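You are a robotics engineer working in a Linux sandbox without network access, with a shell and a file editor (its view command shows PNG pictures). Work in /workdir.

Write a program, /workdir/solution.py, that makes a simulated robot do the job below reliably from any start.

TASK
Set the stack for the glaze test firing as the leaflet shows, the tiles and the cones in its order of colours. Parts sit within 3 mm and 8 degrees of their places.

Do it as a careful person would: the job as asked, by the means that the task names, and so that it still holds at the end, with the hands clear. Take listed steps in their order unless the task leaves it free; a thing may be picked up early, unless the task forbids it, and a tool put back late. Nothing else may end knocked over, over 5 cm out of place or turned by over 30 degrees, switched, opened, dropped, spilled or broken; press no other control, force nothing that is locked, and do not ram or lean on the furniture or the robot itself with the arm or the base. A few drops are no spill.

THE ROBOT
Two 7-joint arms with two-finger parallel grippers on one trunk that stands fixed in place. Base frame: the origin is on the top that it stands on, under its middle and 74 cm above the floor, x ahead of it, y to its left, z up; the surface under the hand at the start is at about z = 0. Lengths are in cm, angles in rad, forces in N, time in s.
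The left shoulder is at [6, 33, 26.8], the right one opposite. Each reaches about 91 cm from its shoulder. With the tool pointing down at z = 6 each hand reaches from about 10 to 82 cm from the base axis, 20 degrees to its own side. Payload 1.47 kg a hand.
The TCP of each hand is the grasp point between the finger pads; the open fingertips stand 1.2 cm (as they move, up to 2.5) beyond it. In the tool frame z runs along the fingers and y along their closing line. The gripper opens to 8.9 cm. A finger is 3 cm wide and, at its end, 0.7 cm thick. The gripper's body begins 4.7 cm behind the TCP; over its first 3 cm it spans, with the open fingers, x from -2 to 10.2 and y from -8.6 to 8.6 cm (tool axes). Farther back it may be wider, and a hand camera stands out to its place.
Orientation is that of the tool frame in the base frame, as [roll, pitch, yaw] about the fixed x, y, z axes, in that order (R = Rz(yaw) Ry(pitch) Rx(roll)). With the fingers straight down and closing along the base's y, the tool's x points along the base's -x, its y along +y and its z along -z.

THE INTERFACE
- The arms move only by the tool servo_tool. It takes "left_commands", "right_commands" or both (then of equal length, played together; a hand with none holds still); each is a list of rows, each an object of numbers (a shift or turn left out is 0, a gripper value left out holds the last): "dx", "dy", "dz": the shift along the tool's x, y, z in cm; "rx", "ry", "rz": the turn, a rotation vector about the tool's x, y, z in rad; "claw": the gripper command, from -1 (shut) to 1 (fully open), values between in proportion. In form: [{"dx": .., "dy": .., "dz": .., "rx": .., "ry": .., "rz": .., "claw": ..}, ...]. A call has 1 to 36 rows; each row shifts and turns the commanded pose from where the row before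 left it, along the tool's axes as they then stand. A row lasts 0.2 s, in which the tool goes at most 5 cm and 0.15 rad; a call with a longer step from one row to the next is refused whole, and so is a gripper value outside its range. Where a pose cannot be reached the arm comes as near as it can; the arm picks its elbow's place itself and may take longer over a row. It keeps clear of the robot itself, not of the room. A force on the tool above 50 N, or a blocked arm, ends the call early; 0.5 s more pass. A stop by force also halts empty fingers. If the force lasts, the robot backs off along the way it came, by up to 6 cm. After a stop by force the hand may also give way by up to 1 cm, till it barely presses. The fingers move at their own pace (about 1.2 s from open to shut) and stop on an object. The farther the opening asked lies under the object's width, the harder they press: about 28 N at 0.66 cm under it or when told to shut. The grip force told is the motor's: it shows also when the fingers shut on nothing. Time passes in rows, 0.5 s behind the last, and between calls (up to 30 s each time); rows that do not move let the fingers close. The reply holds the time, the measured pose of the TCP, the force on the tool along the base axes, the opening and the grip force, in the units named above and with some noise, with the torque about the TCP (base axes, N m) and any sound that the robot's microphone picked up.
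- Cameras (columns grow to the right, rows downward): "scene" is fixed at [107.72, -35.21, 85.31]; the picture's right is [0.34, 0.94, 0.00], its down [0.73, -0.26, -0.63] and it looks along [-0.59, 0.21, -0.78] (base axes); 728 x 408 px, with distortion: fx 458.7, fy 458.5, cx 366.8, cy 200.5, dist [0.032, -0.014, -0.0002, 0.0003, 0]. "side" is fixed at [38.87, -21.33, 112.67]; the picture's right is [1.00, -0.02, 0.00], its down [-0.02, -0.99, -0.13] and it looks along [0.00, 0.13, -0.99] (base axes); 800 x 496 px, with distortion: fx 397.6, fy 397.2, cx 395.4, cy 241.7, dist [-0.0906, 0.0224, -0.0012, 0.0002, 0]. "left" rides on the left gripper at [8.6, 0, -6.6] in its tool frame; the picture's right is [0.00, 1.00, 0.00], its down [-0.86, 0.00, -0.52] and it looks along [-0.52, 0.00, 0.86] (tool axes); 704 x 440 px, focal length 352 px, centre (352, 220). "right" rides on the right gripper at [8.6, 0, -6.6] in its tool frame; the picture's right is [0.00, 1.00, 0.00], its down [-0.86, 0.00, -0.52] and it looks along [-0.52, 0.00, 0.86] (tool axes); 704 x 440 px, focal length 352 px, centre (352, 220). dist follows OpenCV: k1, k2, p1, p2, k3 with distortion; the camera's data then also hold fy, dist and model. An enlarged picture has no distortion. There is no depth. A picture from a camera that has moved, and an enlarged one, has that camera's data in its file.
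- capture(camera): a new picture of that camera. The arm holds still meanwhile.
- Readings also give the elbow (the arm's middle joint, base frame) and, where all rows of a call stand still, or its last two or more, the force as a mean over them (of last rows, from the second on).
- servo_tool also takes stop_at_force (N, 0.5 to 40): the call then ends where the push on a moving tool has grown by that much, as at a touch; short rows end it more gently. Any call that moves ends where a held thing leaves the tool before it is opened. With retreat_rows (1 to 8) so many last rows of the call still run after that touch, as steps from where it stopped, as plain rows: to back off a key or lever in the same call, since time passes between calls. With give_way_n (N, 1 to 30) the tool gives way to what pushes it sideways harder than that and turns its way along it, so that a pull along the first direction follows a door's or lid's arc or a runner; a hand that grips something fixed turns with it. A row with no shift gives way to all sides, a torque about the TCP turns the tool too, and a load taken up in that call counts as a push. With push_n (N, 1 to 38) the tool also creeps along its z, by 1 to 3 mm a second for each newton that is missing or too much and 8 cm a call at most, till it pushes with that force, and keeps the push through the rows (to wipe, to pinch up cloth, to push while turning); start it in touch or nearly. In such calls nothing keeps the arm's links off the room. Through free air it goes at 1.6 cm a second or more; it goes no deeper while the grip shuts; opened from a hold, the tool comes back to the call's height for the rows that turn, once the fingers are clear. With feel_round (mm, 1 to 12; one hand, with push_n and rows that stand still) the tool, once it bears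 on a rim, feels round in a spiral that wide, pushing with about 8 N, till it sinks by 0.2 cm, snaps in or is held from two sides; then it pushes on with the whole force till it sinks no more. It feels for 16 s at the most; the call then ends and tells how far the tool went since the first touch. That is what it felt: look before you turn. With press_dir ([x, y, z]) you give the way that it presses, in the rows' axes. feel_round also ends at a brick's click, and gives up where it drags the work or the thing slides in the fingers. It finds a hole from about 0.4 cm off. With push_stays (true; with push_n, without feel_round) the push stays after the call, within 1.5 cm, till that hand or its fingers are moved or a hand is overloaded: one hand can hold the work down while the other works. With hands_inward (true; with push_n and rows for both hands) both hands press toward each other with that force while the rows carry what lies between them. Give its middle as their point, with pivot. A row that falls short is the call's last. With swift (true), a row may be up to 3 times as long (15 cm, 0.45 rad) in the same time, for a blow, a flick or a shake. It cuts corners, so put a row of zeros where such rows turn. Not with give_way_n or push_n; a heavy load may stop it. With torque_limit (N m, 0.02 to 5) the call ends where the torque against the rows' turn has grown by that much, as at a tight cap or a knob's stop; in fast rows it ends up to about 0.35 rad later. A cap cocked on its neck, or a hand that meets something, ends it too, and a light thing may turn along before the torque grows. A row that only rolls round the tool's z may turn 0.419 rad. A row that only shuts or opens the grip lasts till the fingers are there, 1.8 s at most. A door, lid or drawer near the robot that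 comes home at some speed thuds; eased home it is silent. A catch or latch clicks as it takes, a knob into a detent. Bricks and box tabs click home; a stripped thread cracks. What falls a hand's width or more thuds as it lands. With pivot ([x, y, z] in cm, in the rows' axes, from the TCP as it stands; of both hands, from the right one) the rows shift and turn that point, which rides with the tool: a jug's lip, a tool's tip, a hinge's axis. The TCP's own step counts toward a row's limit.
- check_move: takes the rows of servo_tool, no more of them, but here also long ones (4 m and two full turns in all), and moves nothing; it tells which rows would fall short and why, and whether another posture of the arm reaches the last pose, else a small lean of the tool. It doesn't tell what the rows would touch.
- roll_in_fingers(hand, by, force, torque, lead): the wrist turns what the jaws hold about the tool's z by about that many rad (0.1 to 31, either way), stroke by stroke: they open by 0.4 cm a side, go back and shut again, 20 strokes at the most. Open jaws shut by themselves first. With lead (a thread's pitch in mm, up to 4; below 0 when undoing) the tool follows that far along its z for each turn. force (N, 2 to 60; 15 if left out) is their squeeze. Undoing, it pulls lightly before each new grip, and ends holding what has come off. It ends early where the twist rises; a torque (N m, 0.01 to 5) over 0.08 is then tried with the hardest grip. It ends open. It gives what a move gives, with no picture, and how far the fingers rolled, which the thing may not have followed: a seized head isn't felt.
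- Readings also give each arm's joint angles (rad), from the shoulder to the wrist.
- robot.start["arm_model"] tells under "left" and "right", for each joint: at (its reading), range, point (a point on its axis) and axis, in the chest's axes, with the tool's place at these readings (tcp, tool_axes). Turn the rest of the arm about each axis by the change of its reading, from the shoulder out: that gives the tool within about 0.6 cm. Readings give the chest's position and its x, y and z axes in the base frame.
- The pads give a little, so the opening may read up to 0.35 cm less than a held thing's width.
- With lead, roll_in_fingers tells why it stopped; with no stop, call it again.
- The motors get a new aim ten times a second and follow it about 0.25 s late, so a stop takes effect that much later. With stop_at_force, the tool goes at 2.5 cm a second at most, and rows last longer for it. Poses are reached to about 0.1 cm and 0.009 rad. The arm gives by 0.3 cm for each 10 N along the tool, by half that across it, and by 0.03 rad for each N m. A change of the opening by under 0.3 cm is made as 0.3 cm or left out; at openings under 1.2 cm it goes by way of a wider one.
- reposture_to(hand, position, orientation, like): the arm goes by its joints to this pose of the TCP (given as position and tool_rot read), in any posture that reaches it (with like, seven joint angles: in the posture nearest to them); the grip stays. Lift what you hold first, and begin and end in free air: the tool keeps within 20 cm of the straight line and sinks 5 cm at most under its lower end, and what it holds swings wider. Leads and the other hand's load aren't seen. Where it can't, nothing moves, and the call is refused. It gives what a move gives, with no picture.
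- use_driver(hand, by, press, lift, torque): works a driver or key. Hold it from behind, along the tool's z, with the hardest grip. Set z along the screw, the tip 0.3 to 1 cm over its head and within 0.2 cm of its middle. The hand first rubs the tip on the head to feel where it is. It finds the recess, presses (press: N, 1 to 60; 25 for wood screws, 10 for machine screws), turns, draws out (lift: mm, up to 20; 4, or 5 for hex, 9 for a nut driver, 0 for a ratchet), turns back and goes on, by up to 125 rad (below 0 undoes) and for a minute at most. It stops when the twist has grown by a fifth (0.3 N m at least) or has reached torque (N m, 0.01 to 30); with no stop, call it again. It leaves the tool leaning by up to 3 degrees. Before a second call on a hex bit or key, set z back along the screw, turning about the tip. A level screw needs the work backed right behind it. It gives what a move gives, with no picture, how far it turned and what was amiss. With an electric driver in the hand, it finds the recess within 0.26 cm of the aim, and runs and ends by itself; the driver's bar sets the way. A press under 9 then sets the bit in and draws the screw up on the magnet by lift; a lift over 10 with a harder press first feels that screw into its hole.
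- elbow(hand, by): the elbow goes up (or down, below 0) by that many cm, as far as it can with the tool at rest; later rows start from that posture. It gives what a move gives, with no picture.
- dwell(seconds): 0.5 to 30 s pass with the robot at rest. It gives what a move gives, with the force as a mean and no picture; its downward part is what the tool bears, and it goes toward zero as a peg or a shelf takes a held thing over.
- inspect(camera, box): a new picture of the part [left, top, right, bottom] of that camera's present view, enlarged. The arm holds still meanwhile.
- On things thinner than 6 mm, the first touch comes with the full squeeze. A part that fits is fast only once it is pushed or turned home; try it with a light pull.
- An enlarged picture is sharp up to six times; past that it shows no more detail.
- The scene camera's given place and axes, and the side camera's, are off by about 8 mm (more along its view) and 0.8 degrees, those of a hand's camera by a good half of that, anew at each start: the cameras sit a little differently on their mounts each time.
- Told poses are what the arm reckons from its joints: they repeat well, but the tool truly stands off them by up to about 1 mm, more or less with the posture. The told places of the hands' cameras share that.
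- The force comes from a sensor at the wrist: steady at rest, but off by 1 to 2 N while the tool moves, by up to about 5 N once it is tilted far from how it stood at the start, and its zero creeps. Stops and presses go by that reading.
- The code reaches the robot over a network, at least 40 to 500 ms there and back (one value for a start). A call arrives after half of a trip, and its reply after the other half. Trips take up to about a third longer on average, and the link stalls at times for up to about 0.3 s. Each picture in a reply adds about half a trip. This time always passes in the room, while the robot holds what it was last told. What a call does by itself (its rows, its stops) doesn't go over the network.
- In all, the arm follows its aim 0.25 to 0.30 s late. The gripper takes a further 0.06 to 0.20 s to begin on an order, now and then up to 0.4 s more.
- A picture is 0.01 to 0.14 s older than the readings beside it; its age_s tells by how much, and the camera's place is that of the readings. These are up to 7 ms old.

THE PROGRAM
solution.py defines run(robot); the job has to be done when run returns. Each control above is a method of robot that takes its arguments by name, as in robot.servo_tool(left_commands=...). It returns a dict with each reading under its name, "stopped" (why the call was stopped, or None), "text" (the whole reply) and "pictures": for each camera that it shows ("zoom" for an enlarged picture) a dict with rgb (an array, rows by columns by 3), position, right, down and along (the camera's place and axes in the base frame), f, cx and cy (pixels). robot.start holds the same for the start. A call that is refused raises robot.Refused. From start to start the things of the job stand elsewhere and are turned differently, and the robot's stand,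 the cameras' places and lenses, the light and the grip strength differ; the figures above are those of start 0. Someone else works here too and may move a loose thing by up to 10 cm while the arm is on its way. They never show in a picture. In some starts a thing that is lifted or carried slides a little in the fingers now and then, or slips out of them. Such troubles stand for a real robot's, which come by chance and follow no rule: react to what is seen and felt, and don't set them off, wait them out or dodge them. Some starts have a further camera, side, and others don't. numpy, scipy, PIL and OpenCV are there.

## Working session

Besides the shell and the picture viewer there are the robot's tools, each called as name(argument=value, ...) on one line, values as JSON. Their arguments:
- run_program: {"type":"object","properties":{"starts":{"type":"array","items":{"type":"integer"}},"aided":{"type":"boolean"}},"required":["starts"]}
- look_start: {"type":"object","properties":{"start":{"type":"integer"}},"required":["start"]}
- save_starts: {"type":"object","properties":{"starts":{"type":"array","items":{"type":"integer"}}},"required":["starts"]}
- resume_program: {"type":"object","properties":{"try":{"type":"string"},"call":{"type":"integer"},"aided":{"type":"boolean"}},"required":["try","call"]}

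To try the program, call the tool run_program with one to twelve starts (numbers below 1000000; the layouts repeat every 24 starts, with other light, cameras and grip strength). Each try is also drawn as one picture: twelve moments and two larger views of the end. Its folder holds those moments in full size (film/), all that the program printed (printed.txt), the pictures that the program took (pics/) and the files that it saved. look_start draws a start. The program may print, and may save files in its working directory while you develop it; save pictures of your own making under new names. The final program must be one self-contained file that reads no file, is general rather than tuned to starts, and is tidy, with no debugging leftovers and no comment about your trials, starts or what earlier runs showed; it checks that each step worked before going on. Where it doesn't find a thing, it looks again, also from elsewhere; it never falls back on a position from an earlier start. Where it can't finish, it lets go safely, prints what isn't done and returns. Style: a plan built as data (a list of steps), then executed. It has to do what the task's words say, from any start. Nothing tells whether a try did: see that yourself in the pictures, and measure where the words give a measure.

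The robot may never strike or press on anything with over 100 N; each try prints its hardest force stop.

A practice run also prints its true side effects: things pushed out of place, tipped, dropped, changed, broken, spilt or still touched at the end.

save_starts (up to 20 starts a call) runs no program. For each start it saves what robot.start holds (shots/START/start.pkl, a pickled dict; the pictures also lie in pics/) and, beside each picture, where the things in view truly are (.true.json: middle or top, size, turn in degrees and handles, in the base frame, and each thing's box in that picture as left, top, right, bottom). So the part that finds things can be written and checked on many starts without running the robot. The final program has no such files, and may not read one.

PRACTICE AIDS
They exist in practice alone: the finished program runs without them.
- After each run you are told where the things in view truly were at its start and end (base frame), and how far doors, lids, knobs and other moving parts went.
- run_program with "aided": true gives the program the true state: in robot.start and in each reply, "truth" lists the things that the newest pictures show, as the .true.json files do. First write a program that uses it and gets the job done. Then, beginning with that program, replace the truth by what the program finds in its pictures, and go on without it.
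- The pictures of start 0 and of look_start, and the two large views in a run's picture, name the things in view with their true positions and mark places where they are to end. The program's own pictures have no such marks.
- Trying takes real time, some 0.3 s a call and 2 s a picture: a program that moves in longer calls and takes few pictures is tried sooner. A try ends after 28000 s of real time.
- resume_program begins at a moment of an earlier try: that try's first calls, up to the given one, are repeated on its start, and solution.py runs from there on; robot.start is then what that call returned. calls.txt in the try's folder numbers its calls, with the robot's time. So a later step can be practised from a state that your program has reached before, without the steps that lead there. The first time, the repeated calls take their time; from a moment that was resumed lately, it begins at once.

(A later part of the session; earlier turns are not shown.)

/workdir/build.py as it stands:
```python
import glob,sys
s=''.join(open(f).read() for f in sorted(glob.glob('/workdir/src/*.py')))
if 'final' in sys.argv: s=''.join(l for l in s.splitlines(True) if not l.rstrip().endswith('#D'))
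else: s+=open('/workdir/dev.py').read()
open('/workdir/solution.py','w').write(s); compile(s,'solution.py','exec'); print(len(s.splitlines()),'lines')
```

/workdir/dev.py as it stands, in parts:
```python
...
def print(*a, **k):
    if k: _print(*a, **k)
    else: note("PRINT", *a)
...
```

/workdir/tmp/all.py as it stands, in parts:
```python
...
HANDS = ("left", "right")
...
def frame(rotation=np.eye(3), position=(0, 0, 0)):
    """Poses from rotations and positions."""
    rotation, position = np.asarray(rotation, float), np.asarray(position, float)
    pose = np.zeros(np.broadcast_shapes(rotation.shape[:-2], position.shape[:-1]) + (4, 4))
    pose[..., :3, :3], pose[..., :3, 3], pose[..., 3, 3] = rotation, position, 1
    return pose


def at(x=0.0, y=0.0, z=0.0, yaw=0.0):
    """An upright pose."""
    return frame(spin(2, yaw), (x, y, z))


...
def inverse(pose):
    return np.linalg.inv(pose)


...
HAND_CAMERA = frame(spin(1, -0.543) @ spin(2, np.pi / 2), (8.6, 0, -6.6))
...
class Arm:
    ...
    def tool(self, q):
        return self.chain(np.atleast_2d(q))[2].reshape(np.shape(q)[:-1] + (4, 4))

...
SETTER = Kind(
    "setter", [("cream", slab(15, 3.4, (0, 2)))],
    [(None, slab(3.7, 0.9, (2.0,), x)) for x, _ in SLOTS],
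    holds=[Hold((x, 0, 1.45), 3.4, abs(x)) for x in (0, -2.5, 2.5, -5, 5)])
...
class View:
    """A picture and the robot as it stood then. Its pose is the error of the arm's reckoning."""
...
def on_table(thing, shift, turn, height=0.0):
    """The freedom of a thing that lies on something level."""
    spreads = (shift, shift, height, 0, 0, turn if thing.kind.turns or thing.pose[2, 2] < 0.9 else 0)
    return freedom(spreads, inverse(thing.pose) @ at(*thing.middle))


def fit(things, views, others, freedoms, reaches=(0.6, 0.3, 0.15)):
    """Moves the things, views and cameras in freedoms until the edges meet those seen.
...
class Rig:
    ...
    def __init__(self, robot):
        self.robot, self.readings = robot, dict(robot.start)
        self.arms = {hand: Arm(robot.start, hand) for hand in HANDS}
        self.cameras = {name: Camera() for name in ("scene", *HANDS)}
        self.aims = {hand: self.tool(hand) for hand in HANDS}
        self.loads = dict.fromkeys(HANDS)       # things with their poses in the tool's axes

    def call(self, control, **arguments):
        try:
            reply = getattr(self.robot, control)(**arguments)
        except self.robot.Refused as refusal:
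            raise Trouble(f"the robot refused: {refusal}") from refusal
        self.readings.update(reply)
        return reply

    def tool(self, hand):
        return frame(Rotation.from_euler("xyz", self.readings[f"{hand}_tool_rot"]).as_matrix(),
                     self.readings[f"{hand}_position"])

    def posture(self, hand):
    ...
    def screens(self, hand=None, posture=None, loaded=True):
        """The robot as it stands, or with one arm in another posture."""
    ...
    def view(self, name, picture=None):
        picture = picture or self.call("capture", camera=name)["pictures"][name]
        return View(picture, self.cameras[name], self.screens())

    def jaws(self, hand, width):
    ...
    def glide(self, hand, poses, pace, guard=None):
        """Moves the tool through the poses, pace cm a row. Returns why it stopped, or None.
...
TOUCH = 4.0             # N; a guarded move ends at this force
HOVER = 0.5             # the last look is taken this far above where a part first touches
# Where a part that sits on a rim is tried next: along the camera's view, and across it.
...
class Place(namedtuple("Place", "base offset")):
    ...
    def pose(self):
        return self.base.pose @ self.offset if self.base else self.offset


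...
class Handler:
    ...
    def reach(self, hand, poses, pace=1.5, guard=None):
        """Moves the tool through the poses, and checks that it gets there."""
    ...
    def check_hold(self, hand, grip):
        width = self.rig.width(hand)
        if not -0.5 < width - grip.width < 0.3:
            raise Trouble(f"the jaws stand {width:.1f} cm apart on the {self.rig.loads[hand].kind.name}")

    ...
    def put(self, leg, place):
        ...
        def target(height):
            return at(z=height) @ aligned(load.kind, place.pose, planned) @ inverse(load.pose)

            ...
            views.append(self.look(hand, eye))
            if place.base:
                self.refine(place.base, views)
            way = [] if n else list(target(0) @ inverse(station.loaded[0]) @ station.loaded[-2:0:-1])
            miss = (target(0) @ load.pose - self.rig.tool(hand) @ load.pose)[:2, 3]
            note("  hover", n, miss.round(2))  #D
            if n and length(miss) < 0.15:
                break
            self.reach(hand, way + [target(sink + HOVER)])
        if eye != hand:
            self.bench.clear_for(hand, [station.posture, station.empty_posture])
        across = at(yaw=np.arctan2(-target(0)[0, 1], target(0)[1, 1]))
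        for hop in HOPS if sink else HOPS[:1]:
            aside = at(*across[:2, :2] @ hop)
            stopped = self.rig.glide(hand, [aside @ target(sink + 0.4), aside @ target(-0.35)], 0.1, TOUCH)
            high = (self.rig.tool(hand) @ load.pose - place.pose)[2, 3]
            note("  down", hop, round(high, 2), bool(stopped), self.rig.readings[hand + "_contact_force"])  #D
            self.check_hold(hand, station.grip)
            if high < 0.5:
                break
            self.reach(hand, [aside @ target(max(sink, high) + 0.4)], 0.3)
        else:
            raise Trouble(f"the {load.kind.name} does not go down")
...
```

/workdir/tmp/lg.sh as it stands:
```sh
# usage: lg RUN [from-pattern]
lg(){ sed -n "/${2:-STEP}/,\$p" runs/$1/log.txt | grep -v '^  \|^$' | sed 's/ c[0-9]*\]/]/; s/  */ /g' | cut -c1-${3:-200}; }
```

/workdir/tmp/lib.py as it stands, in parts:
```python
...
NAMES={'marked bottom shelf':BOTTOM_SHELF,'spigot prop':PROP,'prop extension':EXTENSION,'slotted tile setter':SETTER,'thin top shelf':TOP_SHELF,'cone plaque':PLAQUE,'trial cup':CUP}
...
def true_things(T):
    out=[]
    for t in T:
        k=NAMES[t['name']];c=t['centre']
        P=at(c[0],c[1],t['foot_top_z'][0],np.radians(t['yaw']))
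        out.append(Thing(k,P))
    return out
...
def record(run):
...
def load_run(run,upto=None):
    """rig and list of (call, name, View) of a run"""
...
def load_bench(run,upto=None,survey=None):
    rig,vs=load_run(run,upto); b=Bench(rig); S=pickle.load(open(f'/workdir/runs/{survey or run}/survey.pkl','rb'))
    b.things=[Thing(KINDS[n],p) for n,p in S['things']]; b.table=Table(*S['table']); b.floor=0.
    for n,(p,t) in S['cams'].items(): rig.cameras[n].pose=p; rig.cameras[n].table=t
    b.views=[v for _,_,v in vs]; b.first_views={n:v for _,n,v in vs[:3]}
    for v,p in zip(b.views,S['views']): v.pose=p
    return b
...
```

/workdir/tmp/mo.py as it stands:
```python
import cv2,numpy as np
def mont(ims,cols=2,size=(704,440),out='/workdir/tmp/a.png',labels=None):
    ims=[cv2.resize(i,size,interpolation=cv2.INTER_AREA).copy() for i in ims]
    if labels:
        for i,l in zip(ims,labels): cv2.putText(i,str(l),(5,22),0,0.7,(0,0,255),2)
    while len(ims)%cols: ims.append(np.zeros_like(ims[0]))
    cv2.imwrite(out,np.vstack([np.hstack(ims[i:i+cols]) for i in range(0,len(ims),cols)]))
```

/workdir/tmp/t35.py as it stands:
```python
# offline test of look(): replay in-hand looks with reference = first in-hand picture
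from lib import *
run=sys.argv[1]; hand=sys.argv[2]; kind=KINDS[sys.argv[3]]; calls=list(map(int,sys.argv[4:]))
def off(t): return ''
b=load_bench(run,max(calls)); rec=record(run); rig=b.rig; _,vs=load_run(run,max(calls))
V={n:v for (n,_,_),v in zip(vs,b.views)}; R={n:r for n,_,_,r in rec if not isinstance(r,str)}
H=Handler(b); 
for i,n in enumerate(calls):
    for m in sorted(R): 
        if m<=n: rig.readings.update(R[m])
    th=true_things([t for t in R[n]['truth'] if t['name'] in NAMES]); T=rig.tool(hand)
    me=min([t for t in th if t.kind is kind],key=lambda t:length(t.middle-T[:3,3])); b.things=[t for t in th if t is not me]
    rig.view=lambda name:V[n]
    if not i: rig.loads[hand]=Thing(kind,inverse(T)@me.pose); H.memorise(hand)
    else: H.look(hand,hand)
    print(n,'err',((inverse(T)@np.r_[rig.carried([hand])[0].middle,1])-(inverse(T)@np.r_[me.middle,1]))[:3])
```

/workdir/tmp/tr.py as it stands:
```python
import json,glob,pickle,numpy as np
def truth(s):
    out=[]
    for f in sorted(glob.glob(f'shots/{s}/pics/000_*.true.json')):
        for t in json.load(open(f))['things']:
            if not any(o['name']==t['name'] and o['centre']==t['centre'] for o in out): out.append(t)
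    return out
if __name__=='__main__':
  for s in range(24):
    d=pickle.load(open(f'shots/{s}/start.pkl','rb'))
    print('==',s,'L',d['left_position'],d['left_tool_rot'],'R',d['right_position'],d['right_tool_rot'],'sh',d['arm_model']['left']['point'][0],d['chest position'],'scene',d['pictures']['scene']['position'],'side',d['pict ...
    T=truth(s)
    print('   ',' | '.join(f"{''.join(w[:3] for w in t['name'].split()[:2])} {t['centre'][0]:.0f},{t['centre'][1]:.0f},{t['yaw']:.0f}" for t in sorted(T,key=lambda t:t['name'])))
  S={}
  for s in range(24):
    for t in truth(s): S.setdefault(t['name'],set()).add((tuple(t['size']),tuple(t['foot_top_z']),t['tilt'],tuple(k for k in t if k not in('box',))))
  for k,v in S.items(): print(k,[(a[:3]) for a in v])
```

```bash
cd /workdir && cat > tmp/t37.py <<'E'
from lib import *
for run,hand,groups in (('015_start2','left',[[71],[87,89,91],[111,113]]),('015_start5','left',[[73,75,77]]),('015_start4','left',[[99,101,102],[122,124,126]])):
  b=load_bench(run,130); rec=record(run); rig=b.rig; _,vs=load_run(run,130)
  V={n:v for (n,_,_),v in zip(vs,b.views)}; R={n:r for n,_,_,r in rec if not isinstance(r,str)}
  for g in groups:
    for n in g:
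        if n not in V: continue
        for m in sorted(R):
            if m<=n: rig.readings.update(R[m])
        th=true_things([t for t in R[n]['truth'] if t['name'] in NAMES]); me=[t for t in th if t.kind is SETTER][0]; P=me.pose; v=V[n]; out=[]
        for told in (v.told,rig.tool(hand)@at(.05,0,-.08)@HAND_CAMERA):
            v.told=told; me.pose=P; fit([me],[v],th,{me:on_table(me,.3,.05)},(.3,.15,.15)); out.append((me.pose[:2,3]))
        print(run,n,*out)
E
python tmp/t37.py
```

```text
015_start2 71 [26.968  2.012] [26.944  2.046]
015_start2 87 [26.922  2.013] [26.975  2.02 ]
015_start2 89 [26.923  1.997] [26.932  2.021]
015_start2 91 [26.942  2.023] [26.921  2.014]
015_start2 111 [27.     2.002] [27.002  2.023]
015_start2 113 [27.001  2.005] [27.001  2.007]
015_start5 73 [30.814  0.732] [30.91   0.733]
015_start5 75 [30.825  0.732] [30.821  0.736]
015_start5 77 [30.837  0.711] [30.84   0.723]
015_start4 99 [ 29.602 -18.074] [ 29.602 -18.112]
015_start4 102 [ 29.614 -18.05 ] [ 29.607 -18.063]
015_start4 124 [ 29.598 -18.2  ] [ 29.572 -18.199]
015_start4 126 [ 29.594 -18.2  ] [ 29.614 -18.2  ]
```

```bash
cd /workdir && python - <<'E'
p='/workdir/src/60_rig.py'; s=open(p).read()
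s=s.replace('''        self.robot, self.readings = robot, dict(robot.start)
''','''        self.robot, self.readings, self.tools = robot, {}, {}
        self.read(robot.start)
        self.mounts = {hand: [] for hand in HANDS}      # the camera in the tool's axes, per picture
''')
s=s.replace('''        self.readings.update(reply)
        return reply

    def tool(self, hand):
        return frame(Rotation.from_euler("xyz", self.readings[f"{hand}_tool_rot"]).as_matrix(),
                     self.readings[f"{hand}_position"])
''','''        self.read(reply)
        return reply

    def read(self, reply):
        self.readings.update(reply)
        for hand in HANDS if "left_position" in reply else ():
            turn = Rotation.from_euler("xyz", reply[f"{hand}_tool_rot"]).as_matrix()
            self.tools[hand] = frame(turn, reply[f"{hand}_position"])

    def tool(self, hand):
        return self.tools[hand]
''')
s=s.replace('''        picture = picture or self.call("capture", camera=name)["pictures"][name]
        return View(picture, self.cameras[name], self.screens())
''','''        """A camera's view. A hand's picture also tells just where the tool stood for it."""
        picture = picture or self.call("capture", camera=name)["pictures"][name]
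        view = View(picture, self.cameras[name], self.screens())
        if name in HANDS:
            self.mounts[name].append(inverse(self.tools[name]) @ view.told)
            mount = np.median(self.mounts[name], 0)
            mount = frame(Rotation.from_matrix(mount[:3, :3]).as_matrix(), mount[:3, 3])
            self.tools[name] = view.told @ inverse(mount)
        return view
''')
open(p,'w').write(s)
p='/workdir/src/80_handler.py'; s=open(p).read()
s=s.replace("HOVER = 0.5 ","HOVER = 1.0 ")
s=s.replace('''            self.reach(hand, way + [target(sink + HOVER)])
''','''            if self.rig.glide(hand, way + [target(sink + HOVER)], 1.0, 2 * TOUCH):
                self.reach(hand, [at(z=HOVER) @ self.rig.tool(hand)])
            self.check_hold(hand, station.grip)
''')
s=s.replace("            stopped = self.rig.glide(hand, [aside @ target(sink + 0.4), aside @ target(-0.35)], 0.1, TOUCH)","            stopped = self.rig.glide(hand, [aside @ target(sink + 0.4), aside @ target(-0.35)], 0.12, TOUCH)")
open(p,'w').write(s)
import re,glob
for f in glob.glob('/workdir/tmp/*.py'):
    if f.endswith('all.py'): continue
    t=open(f).read()
    if 'rig.readings.update(' in t: open(f,'w').write(t.replace('rig.readings.update(','rig.read('))
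E
grep -n "readings" tmp/lib.py tmp/probe.py; sed -i "s/rig.view=lambda name:V\[n\]/rig.view=lambda name:(rig.tools.__setitem__(hand,V[n].told@inverse(at(.05,0,-.08)@HAND_CAMERA)),V[n])[1]/" tmp/t35.py
python tmp/t35.py 015_start2 left "green tile" 85 87 89 91;python tmp/t35.py 015_start5 left "blue tile" 70 73 75 77; python tmp/t35.py 015_start5 left "green tile" 92 95;  python tmp/t35.py 015_start5 left "prop" 165 167 169; python tmp/t35.py 015_start2 left "red tile" 109 111 113
```

```text
tmp/lib.py:77:    S=pickle.load(open(f'/workdir/tmp/lay/{s}.pkl','rb')); rig=Rig(FakeRobot(start(s))); b=Bench(rig); rig.read(S['readings'])
  memorise 0.85 66 [0.01 0.03 0.  ] [-0.     0.     0.001] 
85 err [-0.08   0.05   0.015]
  in hand [0.92, 0.91, 0.91, 0.6] [ 0. -0.  0.] [-0. -0. -0.] 
87 err [-0.026  0.084  0.055]
  in hand [0.94, 0.91, 0.91, 0.65] [0. 0. 0.] [ 0. -0.  0.] 
89 err [-0.014  0.022 -0.034]
  in hand [0.92, 0.88, 0.91, 0.63] [-0. -0.  0.] [-0. -0. -0.] 
91 err [-0.102  0.114  0.   ]
  memorise 0.8 67 [-0.01 -0.   -0.01] [-0.001 -0.    -0.   ] 
70 err [ 0.025 -0.012 -0.065]
  in hand [0.67, 0.87, 0.89, 0.89] [-0.    0.01  0.6 ] [0.003 0.001 0.001] 
73 err [ 0.083  0.003 -0.1  ]
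  in hand [0.94, 0.92, 0.92, 0.92] [-0.  0.  0.] [ 0. -0. -0.] 
75 err [ 0.034  0.051 -0.135]
  in hand [0.9, 0.88, 0.88, 0.71] [-0. -0. -0.] [-0. -0. -0.] 
77 err [ 0.121 -0.044 -0.21 ]
  memorise 0.76 66 [-0.    0.04 -0.  ] [ 0.001 -0.     0.001] 
92 err [-0.007  0.024  0.014]
  in hand [0.66, 0.86, 0.85, 0.85] [ 0.01 -0.01  0.39] [-0.     0.007 -0.002] 
95 err [-0.001 -0.084  0.037]
  memorise 0.69 108 [-0.   -0.02  0.  ] [ 0.001  0.    -0.004] 
165 err [ 0.012 -0.024 -0.125]
  in hand [0.78, 0.76, 0.76, 0.28] [-0. -0.  0.] [-0.  0. -0.] 
167 err [ 0.006  0.019 -0.175]
  in hand [0.76, 0.74, 0.73, 0.41] [-0. -0.  0.] [0. 0. 0.] 
169 err [-0.078  0.021 -0.135]
  memorise 0.83 66 [-0.01 -0.02 -0.01] [-0.001 -0.    -0.   ] 
109 err [-0.022  0.048 -0.003]
  in hand [0.94, 0.92, 0.92, 0.69] [-0.  0.  0.] [0. 0. 0.] 
111 err [-0.075  0.022 -0.012]
  in hand [0.92, 0.91, 0.91, 0.63] [-0.  0. -0.] [ 0. -0.  0.] 
113 err [-0.029  0.084 -0.007]
```

```bash
cd /workdir && python build.py
```

```text
2326 lines
```

run_program(starts=[0,1,2,3,4,5,6,7,8,9,10,11], aided=true)

```text
start 0: the program ran to its end; ended at 461 s after 263 calls; force stops 0; side effects: none; picture: runs/016_start0/film.png
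truly, at the start (base frame, cm): marked bottom shelf middle [35.4, -5.6, 0.8], turned 92.0 degrees; spigot prop middle [5.8, -7.4, 3.0], turned -79.0 degrees; prop extension middle [49.5, 15.2, 1.4], turned 164.0 degrees; spigot prop middle [31.4, -24.9, 3.0], turned -48.0 degrees; prop extension middle [9.3, -14.5, 1.4], turned 173.0 degrees; spigot prop middle [3.7, 7.9, 3.0], turned 34.0 degrees; prop extension middle [19.6, 29.1, 1.4], turned 22.0 degrees; slotted tile setter middle [15.6, 8.1, 1.0], turned 13.0 degrees; blue trial tile middle [18.6, 15.3, 3.6], turned -1.0 degrees; green trial tile middle [24.4, 15.3, 3.6], turned -1.0 degrees; red trial tile middle [12.8, 15.4, 3.6], turned -1.0 degrees; thin top shelf middle [68.7, 9.4, 3.3], turned 0.0 degrees; cone plaque middle [59.2, -11.4, 0.8], turned 86.0 degrees; yellow witness cone middle [84.6, 0.4, 3.0], turned -110.0 degrees; pink witness cone middle [87.5, -5.1, 3.0], turned -107.0 degrees; grey witness cone middle [68.7, -17.6, 3.0], turned 33.0 degrees
truly, at the end (base frame, cm): marked bottom shelf middle [35.4, -5.6, 0.8], turned 92.0 degrees; spigot prop middle [5.8, -7.4, 3.0], turned -79.0 degrees; prop extension middle [49.5, 15.2, 1.4], turned 164.0 degrees; spigot prop middle [29.3, -5.9, 4.6], turned 14.0 degrees; prop extension middle [9.3, -14.5, 1.4], turned 173.0 degrees; spigot prop middle [3.7, 7.9, 3.0], turned 34.0 degrees; prop extension middle [19.6, 29.1, 1.4], turned 22.0 degrees; slotted tile setter middle [35.5, -5.5, 2.6], turned 92.0 degrees; blue trial tile middle [35.7, -10.4, 5.2], turned 91.0 degrees; green trial tile middle [35.5, -5.6, 5.2], turned -88.0 degrees; red trial tile middle [35.4, -0.6, 5.2], turned 91.0 degrees; thin top shelf middle [68.7, 9.4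, 3.3], turned 0.0 degrees; cone plaque middle [59.2, -11.4, 0.8], turned 86.0 degrees; yellow witness cone middle [84.6, 0.4, 3.0], turned -110.0 degrees; pink witness cone middle [87.5, -5.1, 3.0], turned -107.0 degrees; grey witness cone middle [68.7, -17.6, 3.0], turned 33.0 degrees
<run_path>.Trouble: the prop 2 is not set
sim 460 real 854 cpu 54 calls 262

start 1: the program ran to its end; ended at 463 s after 258 calls; force stops 0; side effects: none; picture: runs/016_start1/film.png
truly, at the start (base frame, cm): marked bottom shelf middle [33.0, 1.2, 0.8], turned -97.0 degrees; spigot prop middle [15.3, 20.2, 3.0], turned -176.0 degrees; prop extension middle [8.2, 41.0, 1.4], turned 42.0 degrees; spigot prop middle [54.9, 33.6, 3.0], turned -92.0 degrees; prop extension middle [18.8, 3.7, 1.4], turned 166.0 degrees; spigot prop middle [29.1, 17.9, 3.0], turned 103.0 degrees; prop extension middle [22.7, 19.4, 1.4], turned 139.0 degrees; slotted tile setter middle [35.6, 41.4, 1.0], turned 18.0 degrees; blue trial tile middle [44.4, 24.2, 3.6], turned -88.0 degrees; green trial tile middle [44.6, 18.4, 3.6], turned -88.0 degrees; red trial tile middle [44.2, 30.0, 3.6], turned -88.0 degrees; thin top shelf middle [39.2, -28.0, 3.3], turned -91.0 degrees; cone plaque middle [14.2, -17.1, 0.8], turned -138.0 degrees; yellow witness cone middle [37.6, -45.2, 3.0], turned 66.0 degrees; pink witness cone middle [22.6, -23.7, 3.0], turned -78.0 degrees; grey witness cone middle [17.3, -34.5, 3.0], turned 94.0 degrees
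truly, at the end (base frame, cm): marked bottom shelf middle [33.0, 1.2, 0.8], turned -97.0 degrees; spigot prop middle [27.9, 10.2, 4.6], turned -124.0 degrees; prop extension middle [8.2, 41.0, 1.4], turned 42.0 degrees; spigot prop middle [25.9, -6.3, 4.6], turned -174.0 degrees; prop extension middle [39.3, 0.5, 8.0], turned 143.0 degrees; spigot prop middle [39.2, 0.4, 4.6], turned 66.0 degrees; prop extension middle [27.9, 10.2, 8.0], turned 146.0 degrees; slotted tile setter middle [32.8, 1.2, 2.6], turned -98.0 degrees; blue trial tile middle [33.5, 6.0, 5.2], turned -98.0 degrees; green trial tile middle [32.8, 1.1, 5.2], turned -98.0 degrees; red trial tile middle [32.1, -3.7, 5.2], turned -98.0 degrees; thin top shelf middle [39.2, -28.0, 3.3], turned -91.0 degrees; cone plaque middle [14.2, -17.1, 0.8], turned -138.0 degrees; yellow witness cone middle [37.6, -45.2, 3.0], turned 66.0 degrees; pink witness cone middle [22.6, -23.7, 3.0], turned -78.0 degrees; grey witness cone middle [17.3, -34.5, 3.0], turned 94.0 degrees
<run_path>.Trouble: the extension 3 is not set
sim 463 real 843 cpu 80 calls 258

start 2: the program ran to its end; ended at 873 s after 361 calls; force stops 0; side effects: none; picture: runs/016_start2/film.png
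truly, at the start (base frame, cm): marked bottom shelf middle [26.9, 2.2, 0.8], turned -6.0 degrees; spigot prop middle [13.6, 22.5, 3.0], turned -160.0 degrees; prop extension middle [43.6, -4.2, 1.4], turned 50.0 degrees; spigot prop middle [53.4, 39.5, 3.0], turned -112.0 degrees; prop extension middle [13.7, 42.6, 1.4], turned -83.0 degrees; spigot prop middle [35.2, 36.0, 3.0], turned 149.0 degrees; prop extension middle [9.1, 12.8, 1.4], turned 74.0 degrees; slotted tile setter middle [35.1, 23.0, 1.0], turned -87.0 degrees; blue trial tile middle [43.5, 21.3, 3.6], turned -88.0 degrees; green trial tile middle [43.7, 15.5, 3.6], turned -88.0 degrees; red trial tile middle [43.3, 27.1, 3.6], turned -88.0 degrees; thin top shelf middle [37.0, -27.3, 3.3], turned -94.0 degrees; cone plaque middle [20.8, -15.0, 0.8], turned -47.0 degrees; yellow witness cone middle [6.6, -21.8, 3.0], turned -157.0 degrees; pink witness cone middle [29.9, -44.4, 3.0], turned -29.0 degrees; grey witness cone middle [17.0, -35.6, 3.0], turned 90.0 degrees
truly, at the end (base frame, cm): marked bottom shelf middle [26.9, 2.2, 0.8], turned -6.0 degrees; spigot prop middle [27.7, 8.3, 4.6], turned -106.0 degrees; prop extension middle [18.0, -3.2, 8.0], turned 104.0 degrees; spigot prop middle [34.7, -4.8, 4.6], turned 167.0 degrees; prop extension middle [34.7, -4.8, 8.0], turned -58.0 degrees; spigot prop middle [18.0, -3.2, 4.6], turned 113.0 degrees; prop extension middle [27.7, 8.3, 8.0], turned 83.0 degrees; slotted tile setter middle [27.1, 1.9, 2.6], turned -6.0 degrees; blue trial tile middle [31.9, 1.4, 5.2], turned -6.0 degrees; green trial tile middle [27.0, 1.9, 5.2], turned -6.0 degrees; red trial tile middle [22.2, 2.4, 5.2], turned 174.0 degrees; thin top shelf middle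 [26.9, 2.2, 9.9], turned -6.0 degrees; cone plaque middle [24.9, -1.2, 11.1], turned -6.0 degrees; yellow witness cone middle [21.4, -1.1, 13.9], turned 114.0 degrees; pink witness cone middle [29.9, -44.4, 3.0], turned -29.0 degrees; grey witness cone middle [17.0, -35.6, 3.0], turned 90.0 degrees
<run_path>.Trouble: the plaque is not set
sim 872 real 1791 cpu 147 calls 361

start 3: the program ran to its end; ended at 533 s after 294 calls; force stops 0; side effects: none; picture: runs/016_start3/film.png
truly, at the start (base frame, cm): marked bottom shelf middle [25.1, -1.3, 0.8], turned 164.0 degrees; spigot prop middle [52.4, 26.0, 3.0], turned -30.0 degrees; prop extension middle [44.3, -3.0, 1.4], turned 97.0 degrees; spigot prop middle [6.1, 7.8, 3.0], turned 16.0 degrees; prop extension middle [30.2, 40.2, 1.4], turned 104.0 degrees; spigot prop middle [39.6, 41.7, 3.0], turned 35.0 degrees; prop extension middle [43.1, 7.0, 1.4], turned 174.0 degrees; slotted tile setter middle [36.0, 24.6, 1.0], turned -94.0 degrees; blue trial tile middle [42.9, 21.3, 3.6], turned -92.0 degrees; green trial tile middle [42.7, 15.5, 3.6], turned -92.0 degrees; red trial tile middle [43.1, 27.1, 3.6], turned -92.0 degrees; thin top shelf middle [39.8, -28.1, 3.3], turned -87.0 degrees; cone plaque middle [16.2, -23.1, 0.8], turned -5.0 degrees; yellow witness cone middle [22.2, -28.1, 3.0], turned 99.0 degrees; pink witness cone middle [16.1, -48.6, 3.0], turned -92.0 degrees; grey witness cone middle [24.1, -16.4, 3.0], turned -31.0 degrees
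truly, at the end (base frame, cm): marked bottom shelf middle [25.1, -1.3, 0.8], turned 164.0 degrees; spigot prop middle [34.9, 2.2, 4.6], turned -91.0 degrees; prop extension middle [23.6, -7.4, 8.0], turned 82.0 degrees; spigot prop middle [23.6, -7.4, 4.6], turned 87.0 degrees; prop extension middle [18.9, 6.9, 8.0], turned 103.0 degrees; spigot prop middle [18.9, 6.9, 4.6], turned -40.0 degrees; prop extension middle [34.9, 2.2, 8.0], turned 173.0 degrees; slotted tile setter middle [25.1, -1.1, 2.6], turned 164.0 degrees; blue trial tile middle [20.4, 0.2, 5.2], turned 164.0 degrees; green trial tile middle [25.1, -1.1, 5.2], turned 164.0 degrees; red trial tile middle [29.7, -2.5, 5.2], turned 164.0 degrees; thin top shelf middle [25.0, -1.4, 9.9], turned 164.0 degrees; cone plaque middle [16.2, -23.1, 0.8], turned -5.0 degrees; yellow witness cone middle [22.2, -28.1, 3.0], turned 99.0 degrees; pink witness cone middle [16.1, -48.6, 3.0], turned -92.0 degrees; grey witness cone middle [24.1, -16.4, 3.0], turned -31.0 degrees
<run_path>.Trouble: the top shelf is not set
sim 533 real 1127 cpu 83 calls 294

start 4: the program ran to its end; ended at 424 s after 222 calls; force stops 0; side effects: none; picture: runs/016_start4/film.png
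truly, at the start (base frame, cm): marked bottom shelf middle [29.7, -18.4, 0.8], turned -92.0 degrees; spigot prop middle [15.1, -14.0, 3.0], turned 110.0 degrees; prop extension middle [43.0, -29.4, 1.4], turned 49.0 degrees; spigot prop middle [9.6, -6.5, 3.0], turned -91.0 degrees; prop extension middle [43.7, 23.1, 1.4], turned -54.0 degrees; spigot prop middle [58.7, 9.3, 3.0], turned 83.0 degrees; prop extension middle [36.9, 21.1, 1.4], turned 165.0 degrees; slotted tile setter middle [31.2, 5.6, 1.0], turned -129.0 degrees; blue trial tile middle [44.7, 9.4, 3.6], turned -96.0 degrees; green trial tile middle [44.2, 3.6, 3.6], turned -96.0 degrees; red trial tile middle [45.3, 15.2, 3.6], turned -96.0 degrees; thin top shelf middle [37.4, -46.2, 3.3], turned -102.0 degrees; cone plaque middle [20.3, -38.4, 0.8], turned -53.0 degrees; yellow witness cone middle [35.9, -62.5, 3.0], turned -22.0 degrees; pink witness cone middle [10.3, -18.8, 3.0], turned 50.0 degrees; grey witness cone middle [10.7, -58.2, 3.0], turned 150.0 degrees
truly, at the end (base frame, cm): marked bottom shelf middle [29.7, -18.4, 0.8], turned -92.0 degrees; spigot prop middle [35.9, -18.8, 4.6], turned 138.0 degrees; prop extension middle [35.9, -18.8, 8.0], turned 76.0 degrees; spigot prop middle [23.8, -9.9, 4.6], turned -79.0 degrees; prop extension middle [23.5, -26.3, 8.0], turned 48.0 degrees; spigot prop middle [23.4, -26.4, 4.6], turned 22.0 degrees; prop extension middle [23.8, -9.9, 8.0], turned 163.0 degrees; slotted tile setter middle [29.5, -18.2, 2.6], turned -93.0 degrees; blue trial tile middle [29.3, -23.1, 5.2], turned -93.0 degrees; green trial tile middle [29.5, -18.2, 5.2], turned -93.0 degrees; red trial tile middle [29.8, -13.4, 5.2], turned -92.0 degrees; thin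 top shelf middle [37.4, -46.2, 3.3], turned -102.0 degrees; cone plaque middle [20.3, -38.4, 0.8], turned -53.0 degrees; yellow witness cone middle [35.9, -62.5, 3.0], turned -22.0 degrees; pink witness cone middle [10.3, -18.8, 3.0], turned 50.0 degrees; grey witness cone middle [10.7, -58.2, 3.0], turned 150.0 degrees
<run_path>.Trouble: the prop 3 is not set
sim 424 real 802 cpu 67 calls 222

start 5: the program ran to its end; ended at 729 s after 383 calls; force stops 0; side effects: none; picture: runs/016_start5/film.png
truly, at the start (base frame, cm): marked bottom shelf middle [31.1, 0.7, 0.8], turned -89.0 degrees; spigot prop middle [11.8, 23.0, 3.0], turned 37.0 degrees; prop extension middle [5.8, -7.7, 1.4], turned -150.0 degrees; spigot prop middle [36.1, 42.8, 3.0], turned -74.0 degrees; prop extension middle [25.6, 30.5, 1.4], turned -38.0 degrees; spigot prop middle [20.9, 40.8, 3.0], turned -154.0 degrees; prop extension middle [61.6, 26.1, 1.4], turned 149.0 degrees; slotted tile setter middle [30.5, 18.7, 1.0], turned 167.0 degrees; blue trial tile middle [43.4, 26.1, 3.6], turned -95.0 degrees; green trial tile middle [42.9, 20.3, 3.6], turned -95.0 degrees; red trial tile middle [44.0, 31.9, 3.6], turned -95.0 degrees; thin top shelf middle [39.1, -29.0, 3.3], turned -88.0 degrees; cone plaque middle [22.2, -20.4, 0.8], turned 101.0 degrees; yellow witness cone middle [15.4, -13.8, 3.0], turned 115.0 degrees; pink witness cone middle [43.6, -15.8, 3.0], turned 150.0 degrees; grey witness cone middle [20.9, -48.6, 3.0], turned 52.0 degrees
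truly, at the end (base frame, cm): marked bottom shelf middle [31.1, 0.7, 0.8], turned -89.0 degrees; prop extension middle [24.8, 9.0, 8.0], turned 151.0 degrees; spigot prop middle [25.0, -7.6, 4.6], turned -149.0 degrees; prop extension middle [37.2, 0.7, 8.0], turned -23.0 degrees; spigot prop middle [24.8, 9.0, 4.6], turned -153.0 degrees; prop extension middle [24.9, -7.7, 8.0], turned 74.0 degrees; slotted tile setter middle [31.0, 0.9, 2.6], turned 91.0 degrees; blue trial tile middle [31.0, -4.1, 5.2], turned -90.0 degrees; green trial tile middle [31.0, 0.8, 5.2], turned -89.0 degrees; red trial tile middle [31.0, 5.8, 5.2], turned -89.0 degrees; thin top shelf middle [31.2, 0.7, 9.9], turned -89.0 degrees; cone plaque middle [34.9, -1.7, 11.1], turned 90.0 degrees; yellow witness cone middle [35.3, -5.2, 13.9], turned -150.0 degrees; pink witness cone middle [35.2, -2.0, 13.9], turned -150.0 degrees; grey witness cone middle [35.3, 1.8, 13.9], turned -30.0 degrees; trial cup middle [28.1, 2.7, 13.0], turned 152.0 degrees
<run_path>.Trouble: the plaque is not set
sim 728 real 1452 cpu 105 calls 378

start 6: the program ran to its end; ended at 468 s after 226 calls; force stops 0; side effects: none; picture: runs/016_start6/film.png
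truly, at the start (base frame, cm): marked bottom shelf middle [32.1, -0.6, 0.8], turned -89.0 degrees; spigot prop middle [45.2, 7.0, 3.0], turned -172.0 degrees; prop extension middle [33.5, 37.2, 1.4], turned -53.0 degrees; spigot prop middle [55.8, 23.8, 3.0], turned -97.0 degrees; prop extension middle [6.5, 23.4, 1.4], turned 137.0 degrees; spigot prop middle [12.4, 4.3, 3.0], turned 55.0 degrees; prop extension middle [20.2, 32.4, 1.4], turned 177.0 degrees; slotted tile setter middle [27.9, 25.8, 1.0], turned -85.0 degrees; blue trial tile middle [43.9, 24.1, 3.6], turned -89.0 degrees; green trial tile middle [44.0, 18.3, 3.6], turned -89.0 degrees; red trial tile middle [43.8, 29.9, 3.6], turned -89.0 degrees; thin top shelf middle [36.1, -29.6, 3.3], turned -93.0 degrees; cone plaque middle [21.1, -20.6, 0.8], turned -118.0 degrees; yellow witness cone middle [12.1, -3.3, 3.0], turned 176.0 degrees; pink witness cone middle [18.3, 3.3, 3.0], turned 135.0 degrees; grey witness cone middle [33.3, -48.3, 3.0], turned 111.0 degrees
truly, at the end (base frame, cm): marked bottom shelf middle [32.1, -0.6, 0.8], turned -89.0 degrees; spigot prop middle [38.2, -0.5, 4.6], turned -172.0 degrees; prop extension middle [26.1, -9.1, 8.0], turned -67.0 degrees; spigot prop middle [26.1, -9.1, 4.6], turned -141.0 degrees; prop extension middle [25.5, 7.6, 8.0], turned -147.0 degrees; spigot prop middle [25.6, 7.6, 4.6], turned 25.0 degrees; prop extension middle [38.2, -0.4, 8.0], turned -136.0 degrees; slotted tile setter middle [31.8, -0.7, 2.6], turned -89.0 degrees; blue trial tile middle [31.9, -5.6, 5.2], turned -90.0 degrees; green trial tile middle [31.9, -0.7, 5.2], turned -89.0 degrees; red trial tile middle [31.8, 4.2, 5.2], turned -89.0 degrees; thin top shelf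 middle [36.1, -29.6, 3.3], turned -93.0 degrees; cone plaque middle [21.1, -20.6, 0.8], turned -118.0 degrees; yellow witness cone middle [12.1, -3.3, 3.0], turned 176.0 degrees; pink witness cone middle [18.3, 3.3, 3.0], turned 135.0 degrees; grey witness cone middle [33.3, -48.3, 3.0], turned 111.0 degrees
<run_path>.Trouble: the prop 1 is not set
sim 468 real 944 cpu 72 calls 226

start 7: the program ran to its end; ended at 703 s after 364 calls; force stops 0; side effects: none; picture: runs/016_start7/film.png
truly, at the start (base frame, cm): marked bottom shelf middle [24.3, 9.4, 0.8], turned 1.0 degrees; spigot prop middle [25.6, 24.6, 3.0], turned 12.0 degrees; prop extension middle [48.8, -3.2, 1.4], turned 90.0 degrees; spigot prop middle [48.8, 49.8, 3.0], turned 111.0 degrees; prop extension middle [24.8, 47.9, 1.4], turned -177.0 degrees; spigot prop middle [25.9, 34.6, 3.0], turned 89.0 degrees; prop extension middle [7.7, 22.4, 1.4], turned -35.0 degrees; slotted tile setter middle [36.5, 36.2, 1.0], turned 86.0 degrees; blue trial tile middle [44.5, 23.3, 3.6], turned -90.0 degrees; green trial tile middle [44.5, 17.5, 3.6], turned -90.0 degrees; red trial tile middle [44.4, 29.1, 3.6], turned -90.0 degrees; thin top shelf middle [38.6, -23.7, 3.3], turned -93.0 degrees; cone plaque middle [30.9, -42.6, 0.8], turned -87.0 degrees; yellow witness cone middle [31.8, -5.3, 3.0], turned 88.0 degrees; pink witness cone middle [27.4, -10.1, 3.0], turned 167.0 degrees; grey witness cone middle [7.4, -5.9, 3.0], turned -79.0 degrees
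truly, at the end (base frame, cm): marked bottom shelf middle [24.3, 9.4, 0.8], turned 1.0 degrees; spigot prop middle [24.2, 15.5, 4.6], turned 13.0 degrees; prop extension middle [16.4, 3.0, 8.0], turned 121.0 degrees; spigot prop middle [32.8, 3.4, 4.6], turned 53.0 degrees; prop extension middle [32.8, 3.4, 8.0], turned -163.0 degrees; spigot prop middle [16.3, 3.0, 4.6], turned 106.0 degrees; prop extension middle [24.2, 15.4, 8.0], turned -55.0 degrees; slotted tile setter middle [24.3, 9.2, 2.6], turned 1.0 degrees; blue trial tile middle [19.4, 9.1, 5.2], turned -179.0 degrees; green trial tile middle [24.4, 9.2, 5.2], turned -179.0 degrees; red trial tile middle [29.2, 9.3, 5.2], turned -179.0 degrees; thin top shelf middle [24.4, 9.4, 9.9], turned -179.0 degrees; cone plaque middle [22.5, 5.9, 11.1], turned 2.0 degrees; yellow witness cone middle [19.1, 5.4, 13.9], turned 121.0 degrees; pink witness cone middle [22.3, 5.5, 13.9], turned 122.0 degrees; grey witness cone middle [25.8, 5.9, 13.9], turned 2.0 degrees
sim 703 real 1434 cpu 89 calls 364

start 8: the program ran to its end; ended at 593 s after 335 calls; force stops 0; side effects: none; picture: runs/016_start8/film.png
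truly, at the start (base frame, cm): marked bottom shelf middle [57.1, -3.7, 0.8], turned 74.0 degrees; spigot prop middle [40.6, -19.4, 3.0], turned 19.0 degrees; prop extension middle [36.0, 0.6, 1.4], turned -72.0 degrees; spigot prop middle [25.5, 2.1, 3.0], turned -98.0 degrees; prop extension middle [31.7, 9.1, 1.4], turned -30.0 degrees; spigot prop middle [35.1, 21.4, 3.0], turned -87.0 degrees; prop extension middle [28.9, -21.2, 1.4], turned -28.0 degrees; slotted tile setter middle [29.8, -7.5, 1.0], turned 25.0 degrees; blue trial tile middle [32.7, 15.2, 3.6], turned 2.0 degrees; green trial tile middle [38.5, 15.4, 3.6], turned 2.0 degrees; red trial tile middle [26.9, 15.1, 3.6], turned 2.0 degrees; thin top shelf middle [85.2, 5.2, 3.3], turned 4.0 degrees; cone plaque middle [73.9, -22.3, 0.8], turned -104.0 degrees; yellow witness cone middle [76.2, 17.0, 3.0], turned -77.0 degrees; pink witness cone middle [93.7, -26.1, 3.0], turned 169.0 degrees; grey witness cone middle [85.7, -22.8, 3.0], turned 89.0 degrees
truly, at the end (base frame, cm): marked bottom shelf middle [57.1, -3.7, 0.8], turned 74.0 degrees; spigot prop middle [51.1, -1.9, 4.6], turned 32.0 degrees; prop extension middle [51.1, -1.9, 8.0], turned -74.0 degrees; spigot prop middle [60.7, -13.3, 4.6], turned -175.0 degrees; prop extension middle [65.4, 2.6, 8.0], turned -61.0 degrees; spigot prop middle [65.4, 2.6, 4.6], turned -164.0 degrees; prop extension middle [60.7, -13.3, 8.0], turned 15.0 degrees; slotted tile setter middle [57.4, -3.8, 2.6], turned 73.0 degrees; blue trial tile middle [55.9, -8.4, 5.2], turned -107.0 degrees; green trial tile middle [57.4, -3.7, 5.2], turned -108.0 degrees; red trial tile middle [58.8, 1.0, 5.2], turned -107.0 degrees; thin top shelf middle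 [57.1, -3.7, 9.9], turned 74.0 degrees; cone plaque middle [60.0, -6.8, 11.1], turned 74.0 degrees; yellow witness cone middle [59.7, -9.7, 13.9], turned -45.0 degrees; pink witness cone middle [93.7, -26.1, 3.0], turned 169.0 degrees; grey witness cone middle [85.7, -22.8, 3.0], turned 89.0 degrees
<run_path>.Trouble: the pink cone is not set
sim 592 real 1199 cpu 75 calls 329

start 9: the program ran to its end; ended at 213 s after 107 calls; force stops 0; side effects: none; picture: runs/016_start9/film.png
truly, at the start (base frame, cm): marked bottom shelf middle [57.7, 3.7, 0.8], turned 0.0 degrees; spigot prop middle [20.3, 5.3, 3.0], turned 29.0 degrees; prop extension middle [36.1, 29.0, 1.4], turned -68.0 degrees; spigot prop middle [34.0, -20.7, 3.0], turned 168.0 degrees; prop extension middle [49.0, -15.0, 1.4], turned -140.0 degrees; spigot prop middle [24.1, -4.6, 3.0], turned -41.0 degrees; prop extension middle [53.4, -24.0, 1.4], turned 101.0 degrees; slotted tile setter middle [35.8, -1.7, 1.0], turned -18.0 degrees; blue trial tile middle [31.1, 15.8, 3.6], turned 3.0 degrees; green trial tile middle [36.9, 16.1, 3.6], turned 3.0 degrees; red trial tile middle [25.3, 15.5, 3.6], turned 3.0 degrees; thin top shelf middle [84.4, 8.2, 3.3], turned -5.0 degrees; cone plaque middle [81.2, -15.3, 0.8], turned 114.0 degrees; yellow witness cone middle [79.4, -6.3, 3.0], turned 28.0 degrees; pink witness cone middle [61.5, -19.0, 3.0], turned 2.0 degrees; grey witness cone middle [74.2, -14.3, 3.0], turned -32.0 degrees
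truly, at the end (base frame, cm): marked bottom shelf middle [57.7, 3.7, 0.8], turned 0.0 degrees; spigot prop middle [20.3, 5.3, 3.0], turned 29.0 degrees; prop extension middle [36.1, 29.0, 1.4], turned -68.0 degrees; spigot prop middle [34.0, -20.7, 3.0], turned 168.0 degrees; prop extension middle [49.0, -15.0, 1.4], turned -140.0 degrees; spigot prop middle [24.1, -4.6, 3.0], turned -41.0 degrees; prop extension middle [53.4, -24.0, 1.4], turned 101.0 degrees; slotted tile setter middle [57.2, 3.5, 2.6], turned 0.0 degrees; blue trial tile middle [62.1, 3.5, 5.2], turned 0.0 degrees; green trial tile middle [36.9, 16.1, 3.6], turned 3.0 degrees; red trial tile middle [25.3, 15.5, 3.6], turned 3.0 degrees; thin top shelf middle [84.4, 8.2, 3.3], turned -5.0 degrees; cone plaque middle [81.2, -15.3, 0.8], turned 114.0 degrees; yellow witness cone middle [79.4, -6.3, 3.0], turned 28.0 degrees; pink witness cone middle [61.5, -19.0, 3.0], turned 2.0 degrees; grey witness cone middle [74.2, -14.3, 3.0], turned -32.0 degrees
<run_path>.Trouble: the setter is not set
sim 212 real 401 cpu 36 calls 107

start 10: the program ran to its end; ended at 841 s after 406 calls; force stops 0; side effects: none; picture: runs/016_start10/film.png
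truly, at the start (base frame, cm): marked bottom shelf middle [45.6, -5.1, 0.8], turned -90.0 degrees; spigot prop middle [41.4, 10.8, 3.0], turned -51.0 degrees; prop extension middle [32.7, 30.5, 1.4], turned 29.0 degrees; spigot prop middle [13.1, 10.1, 3.0], turned 78.0 degrees; prop extension middle [7.8, 3.0, 1.4], turned 68.0 degrees; spigot prop middle [11.0, 22.7, 3.0], turned 69.0 degrees; prop extension middle [50.2, 11.1, 1.4], turned -8.0 degrees; slotted tile setter middle [24.0, -3.0, 1.0], turned -119.0 degrees; blue trial tile middle [26.6, 12.7, 3.6], turned -2.0 degrees; green trial tile middle [32.4, 12.5, 3.6], turned -2.0 degrees; red trial tile middle [20.8, 12.9, 3.6], turned -2.0 degrees; thin top shelf middle [80.9, 7.2, 3.3], turned 14.0 degrees; cone plaque middle [71.5, -11.8, 0.8], turned 86.0 degrees; yellow witness cone middle [52.5, -20.8, 3.0], turned -95.0 degrees; pink witness cone middle [59.6, -20.3, 3.0], turned 179.0 degrees; grey witness cone middle [86.1, -15.6, 3.0], turned 103.0 degrees
truly, at the end (base frame, cm): marked bottom shelf middle [45.6, -5.1, 0.8], turned -90.0 degrees; spigot prop middle [51.7, -5.0, 4.6], turned -66.0 degrees; prop extension middle [39.3, 3.1, 8.0], turned -60.0 degrees; spigot prop middle [39.3, 3.1, 4.6], turned 63.0 degrees; prop extension middle [39.4, -13.5, 8.0], turned 7.0 degrees; spigot prop middle [39.4, -13.5, 4.6], turned -21.0 degrees; prop extension middle [51.8, -5.0, 8.0], turned 7.0 degrees; slotted tile setter middle [45.4, -5.1, 2.6], turned -90.0 degrees; blue trial tile middle [45.5, -10.0, 5.2], turned -90.0 degrees; green trial tile middle [45.3, -5.1, 5.2], turned -89.0 degrees; red trial tile middle [45.3, -0.2, 5.2], turned -90.0 degrees; thin top shelf middle [45.7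, -5.1, 9.9], turned 90.0 degrees; cone plaque middle [49.4, -7.1, 11.1], turned 91.0 degrees; yellow witness cone middle [49.9, -10.1, 13.9], turned -30.0 degrees; pink witness cone middle [49.8, -7.3, 13.9], turned -149.0 degrees; grey witness cone middle [49.7, -3.7, 13.9], turned -30.0 degrees
sim 840 real 1671 cpu 88 calls 398

start 11: the program ran to its end; ended at 416 s after 233 calls; force stops 0; side effects: none; picture: runs/016_start11/film.png
truly, at the start (base frame, cm): marked bottom shelf middle [35.3, 10.7, 0.8], turned -104.0 degrees; spigot prop middle [51.4, 47.5, 3.0], turned -134.0 degrees; prop extension middle [12.5, 40.0, 1.4], turned -166.0 degrees; spigot prop middle [15.4, 11.2, 3.0], turned 142.0 degrees; prop extension middle [38.8, 51.5, 1.4], turned -75.0 degrees; spigot prop middle [18.1, 47.4, 3.0], turned -159.0 degrees; prop extension middle [19.7, 33.1, 1.4], turned 37.0 degrees; slotted tile setter middle [32.8, 43.8, 1.0], turned 89.0 degrees; blue trial tile middle [43.8, 36.3, 3.6], turned -97.0 degrees; green trial tile middle [43.1, 30.6, 3.6], turned -97.0 degrees; red trial tile middle [44.6, 42.1, 3.6], turned -97.0 degrees; thin top shelf middle [39.5, -17.3, 3.3], turned -91.0 degrees; cone plaque middle [12.7, -0.6, 0.8], turned -103.0 degrees; yellow witness cone middle [18.4, -13.4, 3.0], turned 31.0 degrees; pink witness cone middle [8.1, -19.1, 3.0], turned 45.0 degrees; grey witness cone middle [36.6, -32.3, 3.0], turned -3.0 degrees
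truly, at the end (base frame, cm): marked bottom shelf middle [35.4, 10.7, 0.8], turned -104.0 degrees; spigot prop middle [31.4, 20.2, 4.6], turned 167.0 degrees; prop extension middle [12.5, 40.0, 1.4], turned -166.0 degrees; spigot prop middle [41.3, 9.1, 4.6], turned 167.0 degrees; prop extension middle [38.8, 51.5, 1.4], turned -75.0 degrees; spigot prop middle [27.3, 4.2, 4.6], turned -144.0 degrees; prop extension middle [41.3, 9.0, 8.0], turned 83.0 degrees; slotted tile setter middle [35.2, 10.6, 2.6], turned 76.0 degrees; blue trial tile middle [34.0, 5.8, 5.2], turned -104.0 degrees; green trial tile middle [35.2, 10.6, 5.2], turned -104.0 degrees; red trial tile middle [36.5, 15.3, 5.2], turned -104.0 degrees; thin top shelf middle [39.5, -17.3, 3.3], turned -91.0 degrees; cone plaque middle [12.7, -0.6, 0.8], turned -103.0 degrees; yellow witness cone middle [18.4, -13.4, 3.0], turned 31.0 degrees; pink witness cone middle [8.1, -19.1, 3.0], turned 45.0 degrees; grey witness cone middle [36.6, -32.3, 3.0], turned -3.0 degrees
<run_path>.Trouble: the extension 2 is not set
sim 416 real 805 cpu 70 calls 233
```

```bash
cd /workdir; ls runs/016_start7 | head -40 | tr '\n' ' '; cat >> tmp/lg.sh <<'E'
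# usage: pr RUNPREFIX  -> deduped troubles
pr(){ for d in $(ls -d runs/$1_start* | sort -V); do echo "== $d"; grep 'PRINT\|STOPPED\|REFUSED\|NUDGE\|reloc\|replan\|rival\|Error' $d/log.txt | sed 's/ t[0-9]* c[0-9]*\]/]/; s/  */ /g' | cut -c1-${2:-120} | awk '{k=$2 $3 $4 $5 $6 $7 $8; if(!(k in s)) print; s[k]=1}' | head -${3:-7}; done; }
E
. tmp/lg.sh; pr 016
```

```text
after_blue tile.pkl after_check of the lower level.pkl after_check of the upper level.pkl after_cup.pkl after_extension 1.pkl after_extension 2.pkl after_extension 3.pkl after_green tile.pkl after_grey cone.pkl after_pink cone.pkl after_plaque.pkl after_prop 1.pkl after_prop 2.pkl after_prop 3.pkl after_red tile.pkl after_setter.pkl after_top shelf.pkl after_yellow cone.pkl calls.txt film film.png log.txt pics printed.txt rec.pkl solution.py survey.pkl == runs/016_start0
[108] PRINT setter: no way to reach the setter.
[133] PRINT prop 2: the prop is not where it was.
[139] REFUSED reposture_to it found no way there; nothing moved
[143] relocated prop [ 0. -0.1 0. ] ERR[-0.08 0.04 -0.08] 0.0
[158] relocated prop [ 0. -0. 0.] ERR[-0.1 0.06 -0.08] 0.0
[191] relocated prop [-0. -0.1 0. ] ERR[-0.1 0.03 -0.08] 0.0
[262] relocated prop [-0. 0. 0.] ERR[-0.07 0.01 -0.08] 0.0
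== runs/016_start1
[201] PRINT prop 2: no way to reach the prop 2.
[208] PRINT extension 3: the left hand falls short.
== runs/016_start2
[92] PRINT setter: no way to reach the setter.
[225] PRINT prop 3: no way to reach the prop 3.
[361] PRINT plaque: no way to reach the plaque.
== runs/016_start3
[204] PRINT prop 2: no way to reach the prop 2.
[293] rival 0.77 96 [-13.58 9.01] ERR[-13.68 8.89 -0.05] 1.2
[293] replan 16.30232269062876 0.030489498646257503 -4.8757745099660745
[294] PRINT top shelf: no way to reach the top shelf.
== runs/016_start4
[78] PRINT setter: no way to reach the setter.
[222] PRINT prop 3: no way to reach the prop 3.
== runs/016_start5
[103] PRINT setter: no way to reach the setter.
[121] NUDGE prop 1 [0.2 0.01] right
[251] REFUSED reposture_to it found no way there; nothing moved
[254] PRINT top shelf: the right arm does not get there.
[272] rival 0.79 216 [-6.93 -3.13] ERR[-0.04 -0.02 0. ] -0.2
[272] replan 7.550864015567586 0.21765610294029772 0.5283601030240157
[352] PRINT plaque: no way to reach the plaque.
== runs/016_start6
[201] PRINT prop 2: no way to reach the prop 2.
[218] PRINT prop 3: no way to reach the prop 3.
[226] PRINT prop 1: no way to reach the prop 1.
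== runs/016_start7
[339] PRINT plaque: no way to reach the plaque.
== runs/016_start8
[78] PRINT setter: no way to reach the setter.
[115] REFUSED reposture_to it found no way there; nothing moved
[226] PRINT extension 3: the right arm does not get there.
[296] NUDGE plaque [0.2 0.02] right
[329] PRINT plaque: no way to reach the plaque.
[329] PRINT pink cone: no way to reach the pink cone.
== runs/016_start9
[107] PRINT setter: no way to reach the setter.
== runs/016_start10
[77] PRINT setter: no way to reach the setter.
[188] PRINT prop 1: no way to reach the prop 1.
[215] rival 0.83 89 [ 4.57 -7.08] ERR[ 0.02 -0.07 0. ] 0.0
[215] replan 8.473744364419767 0.0 0.5556167805788288
[243] PRINT prop 3: no way to reach the prop 3.
[342] REFUSED reposture_to it found no way there; nothing moved
[342] PRINT grey cone: the right arm does not get there.
== runs/016_start11
[102] PRINT setter: no way to reach the setter.
[107] rival 0.83 22 [ 6.44 -7.24] ERR[ 0.15 -0.13 -0.08] 0.0
[107] replan 9.741863624006784 0.0 0.6984730217827604
[183] PRINT extension 2: the left hand falls short.
```

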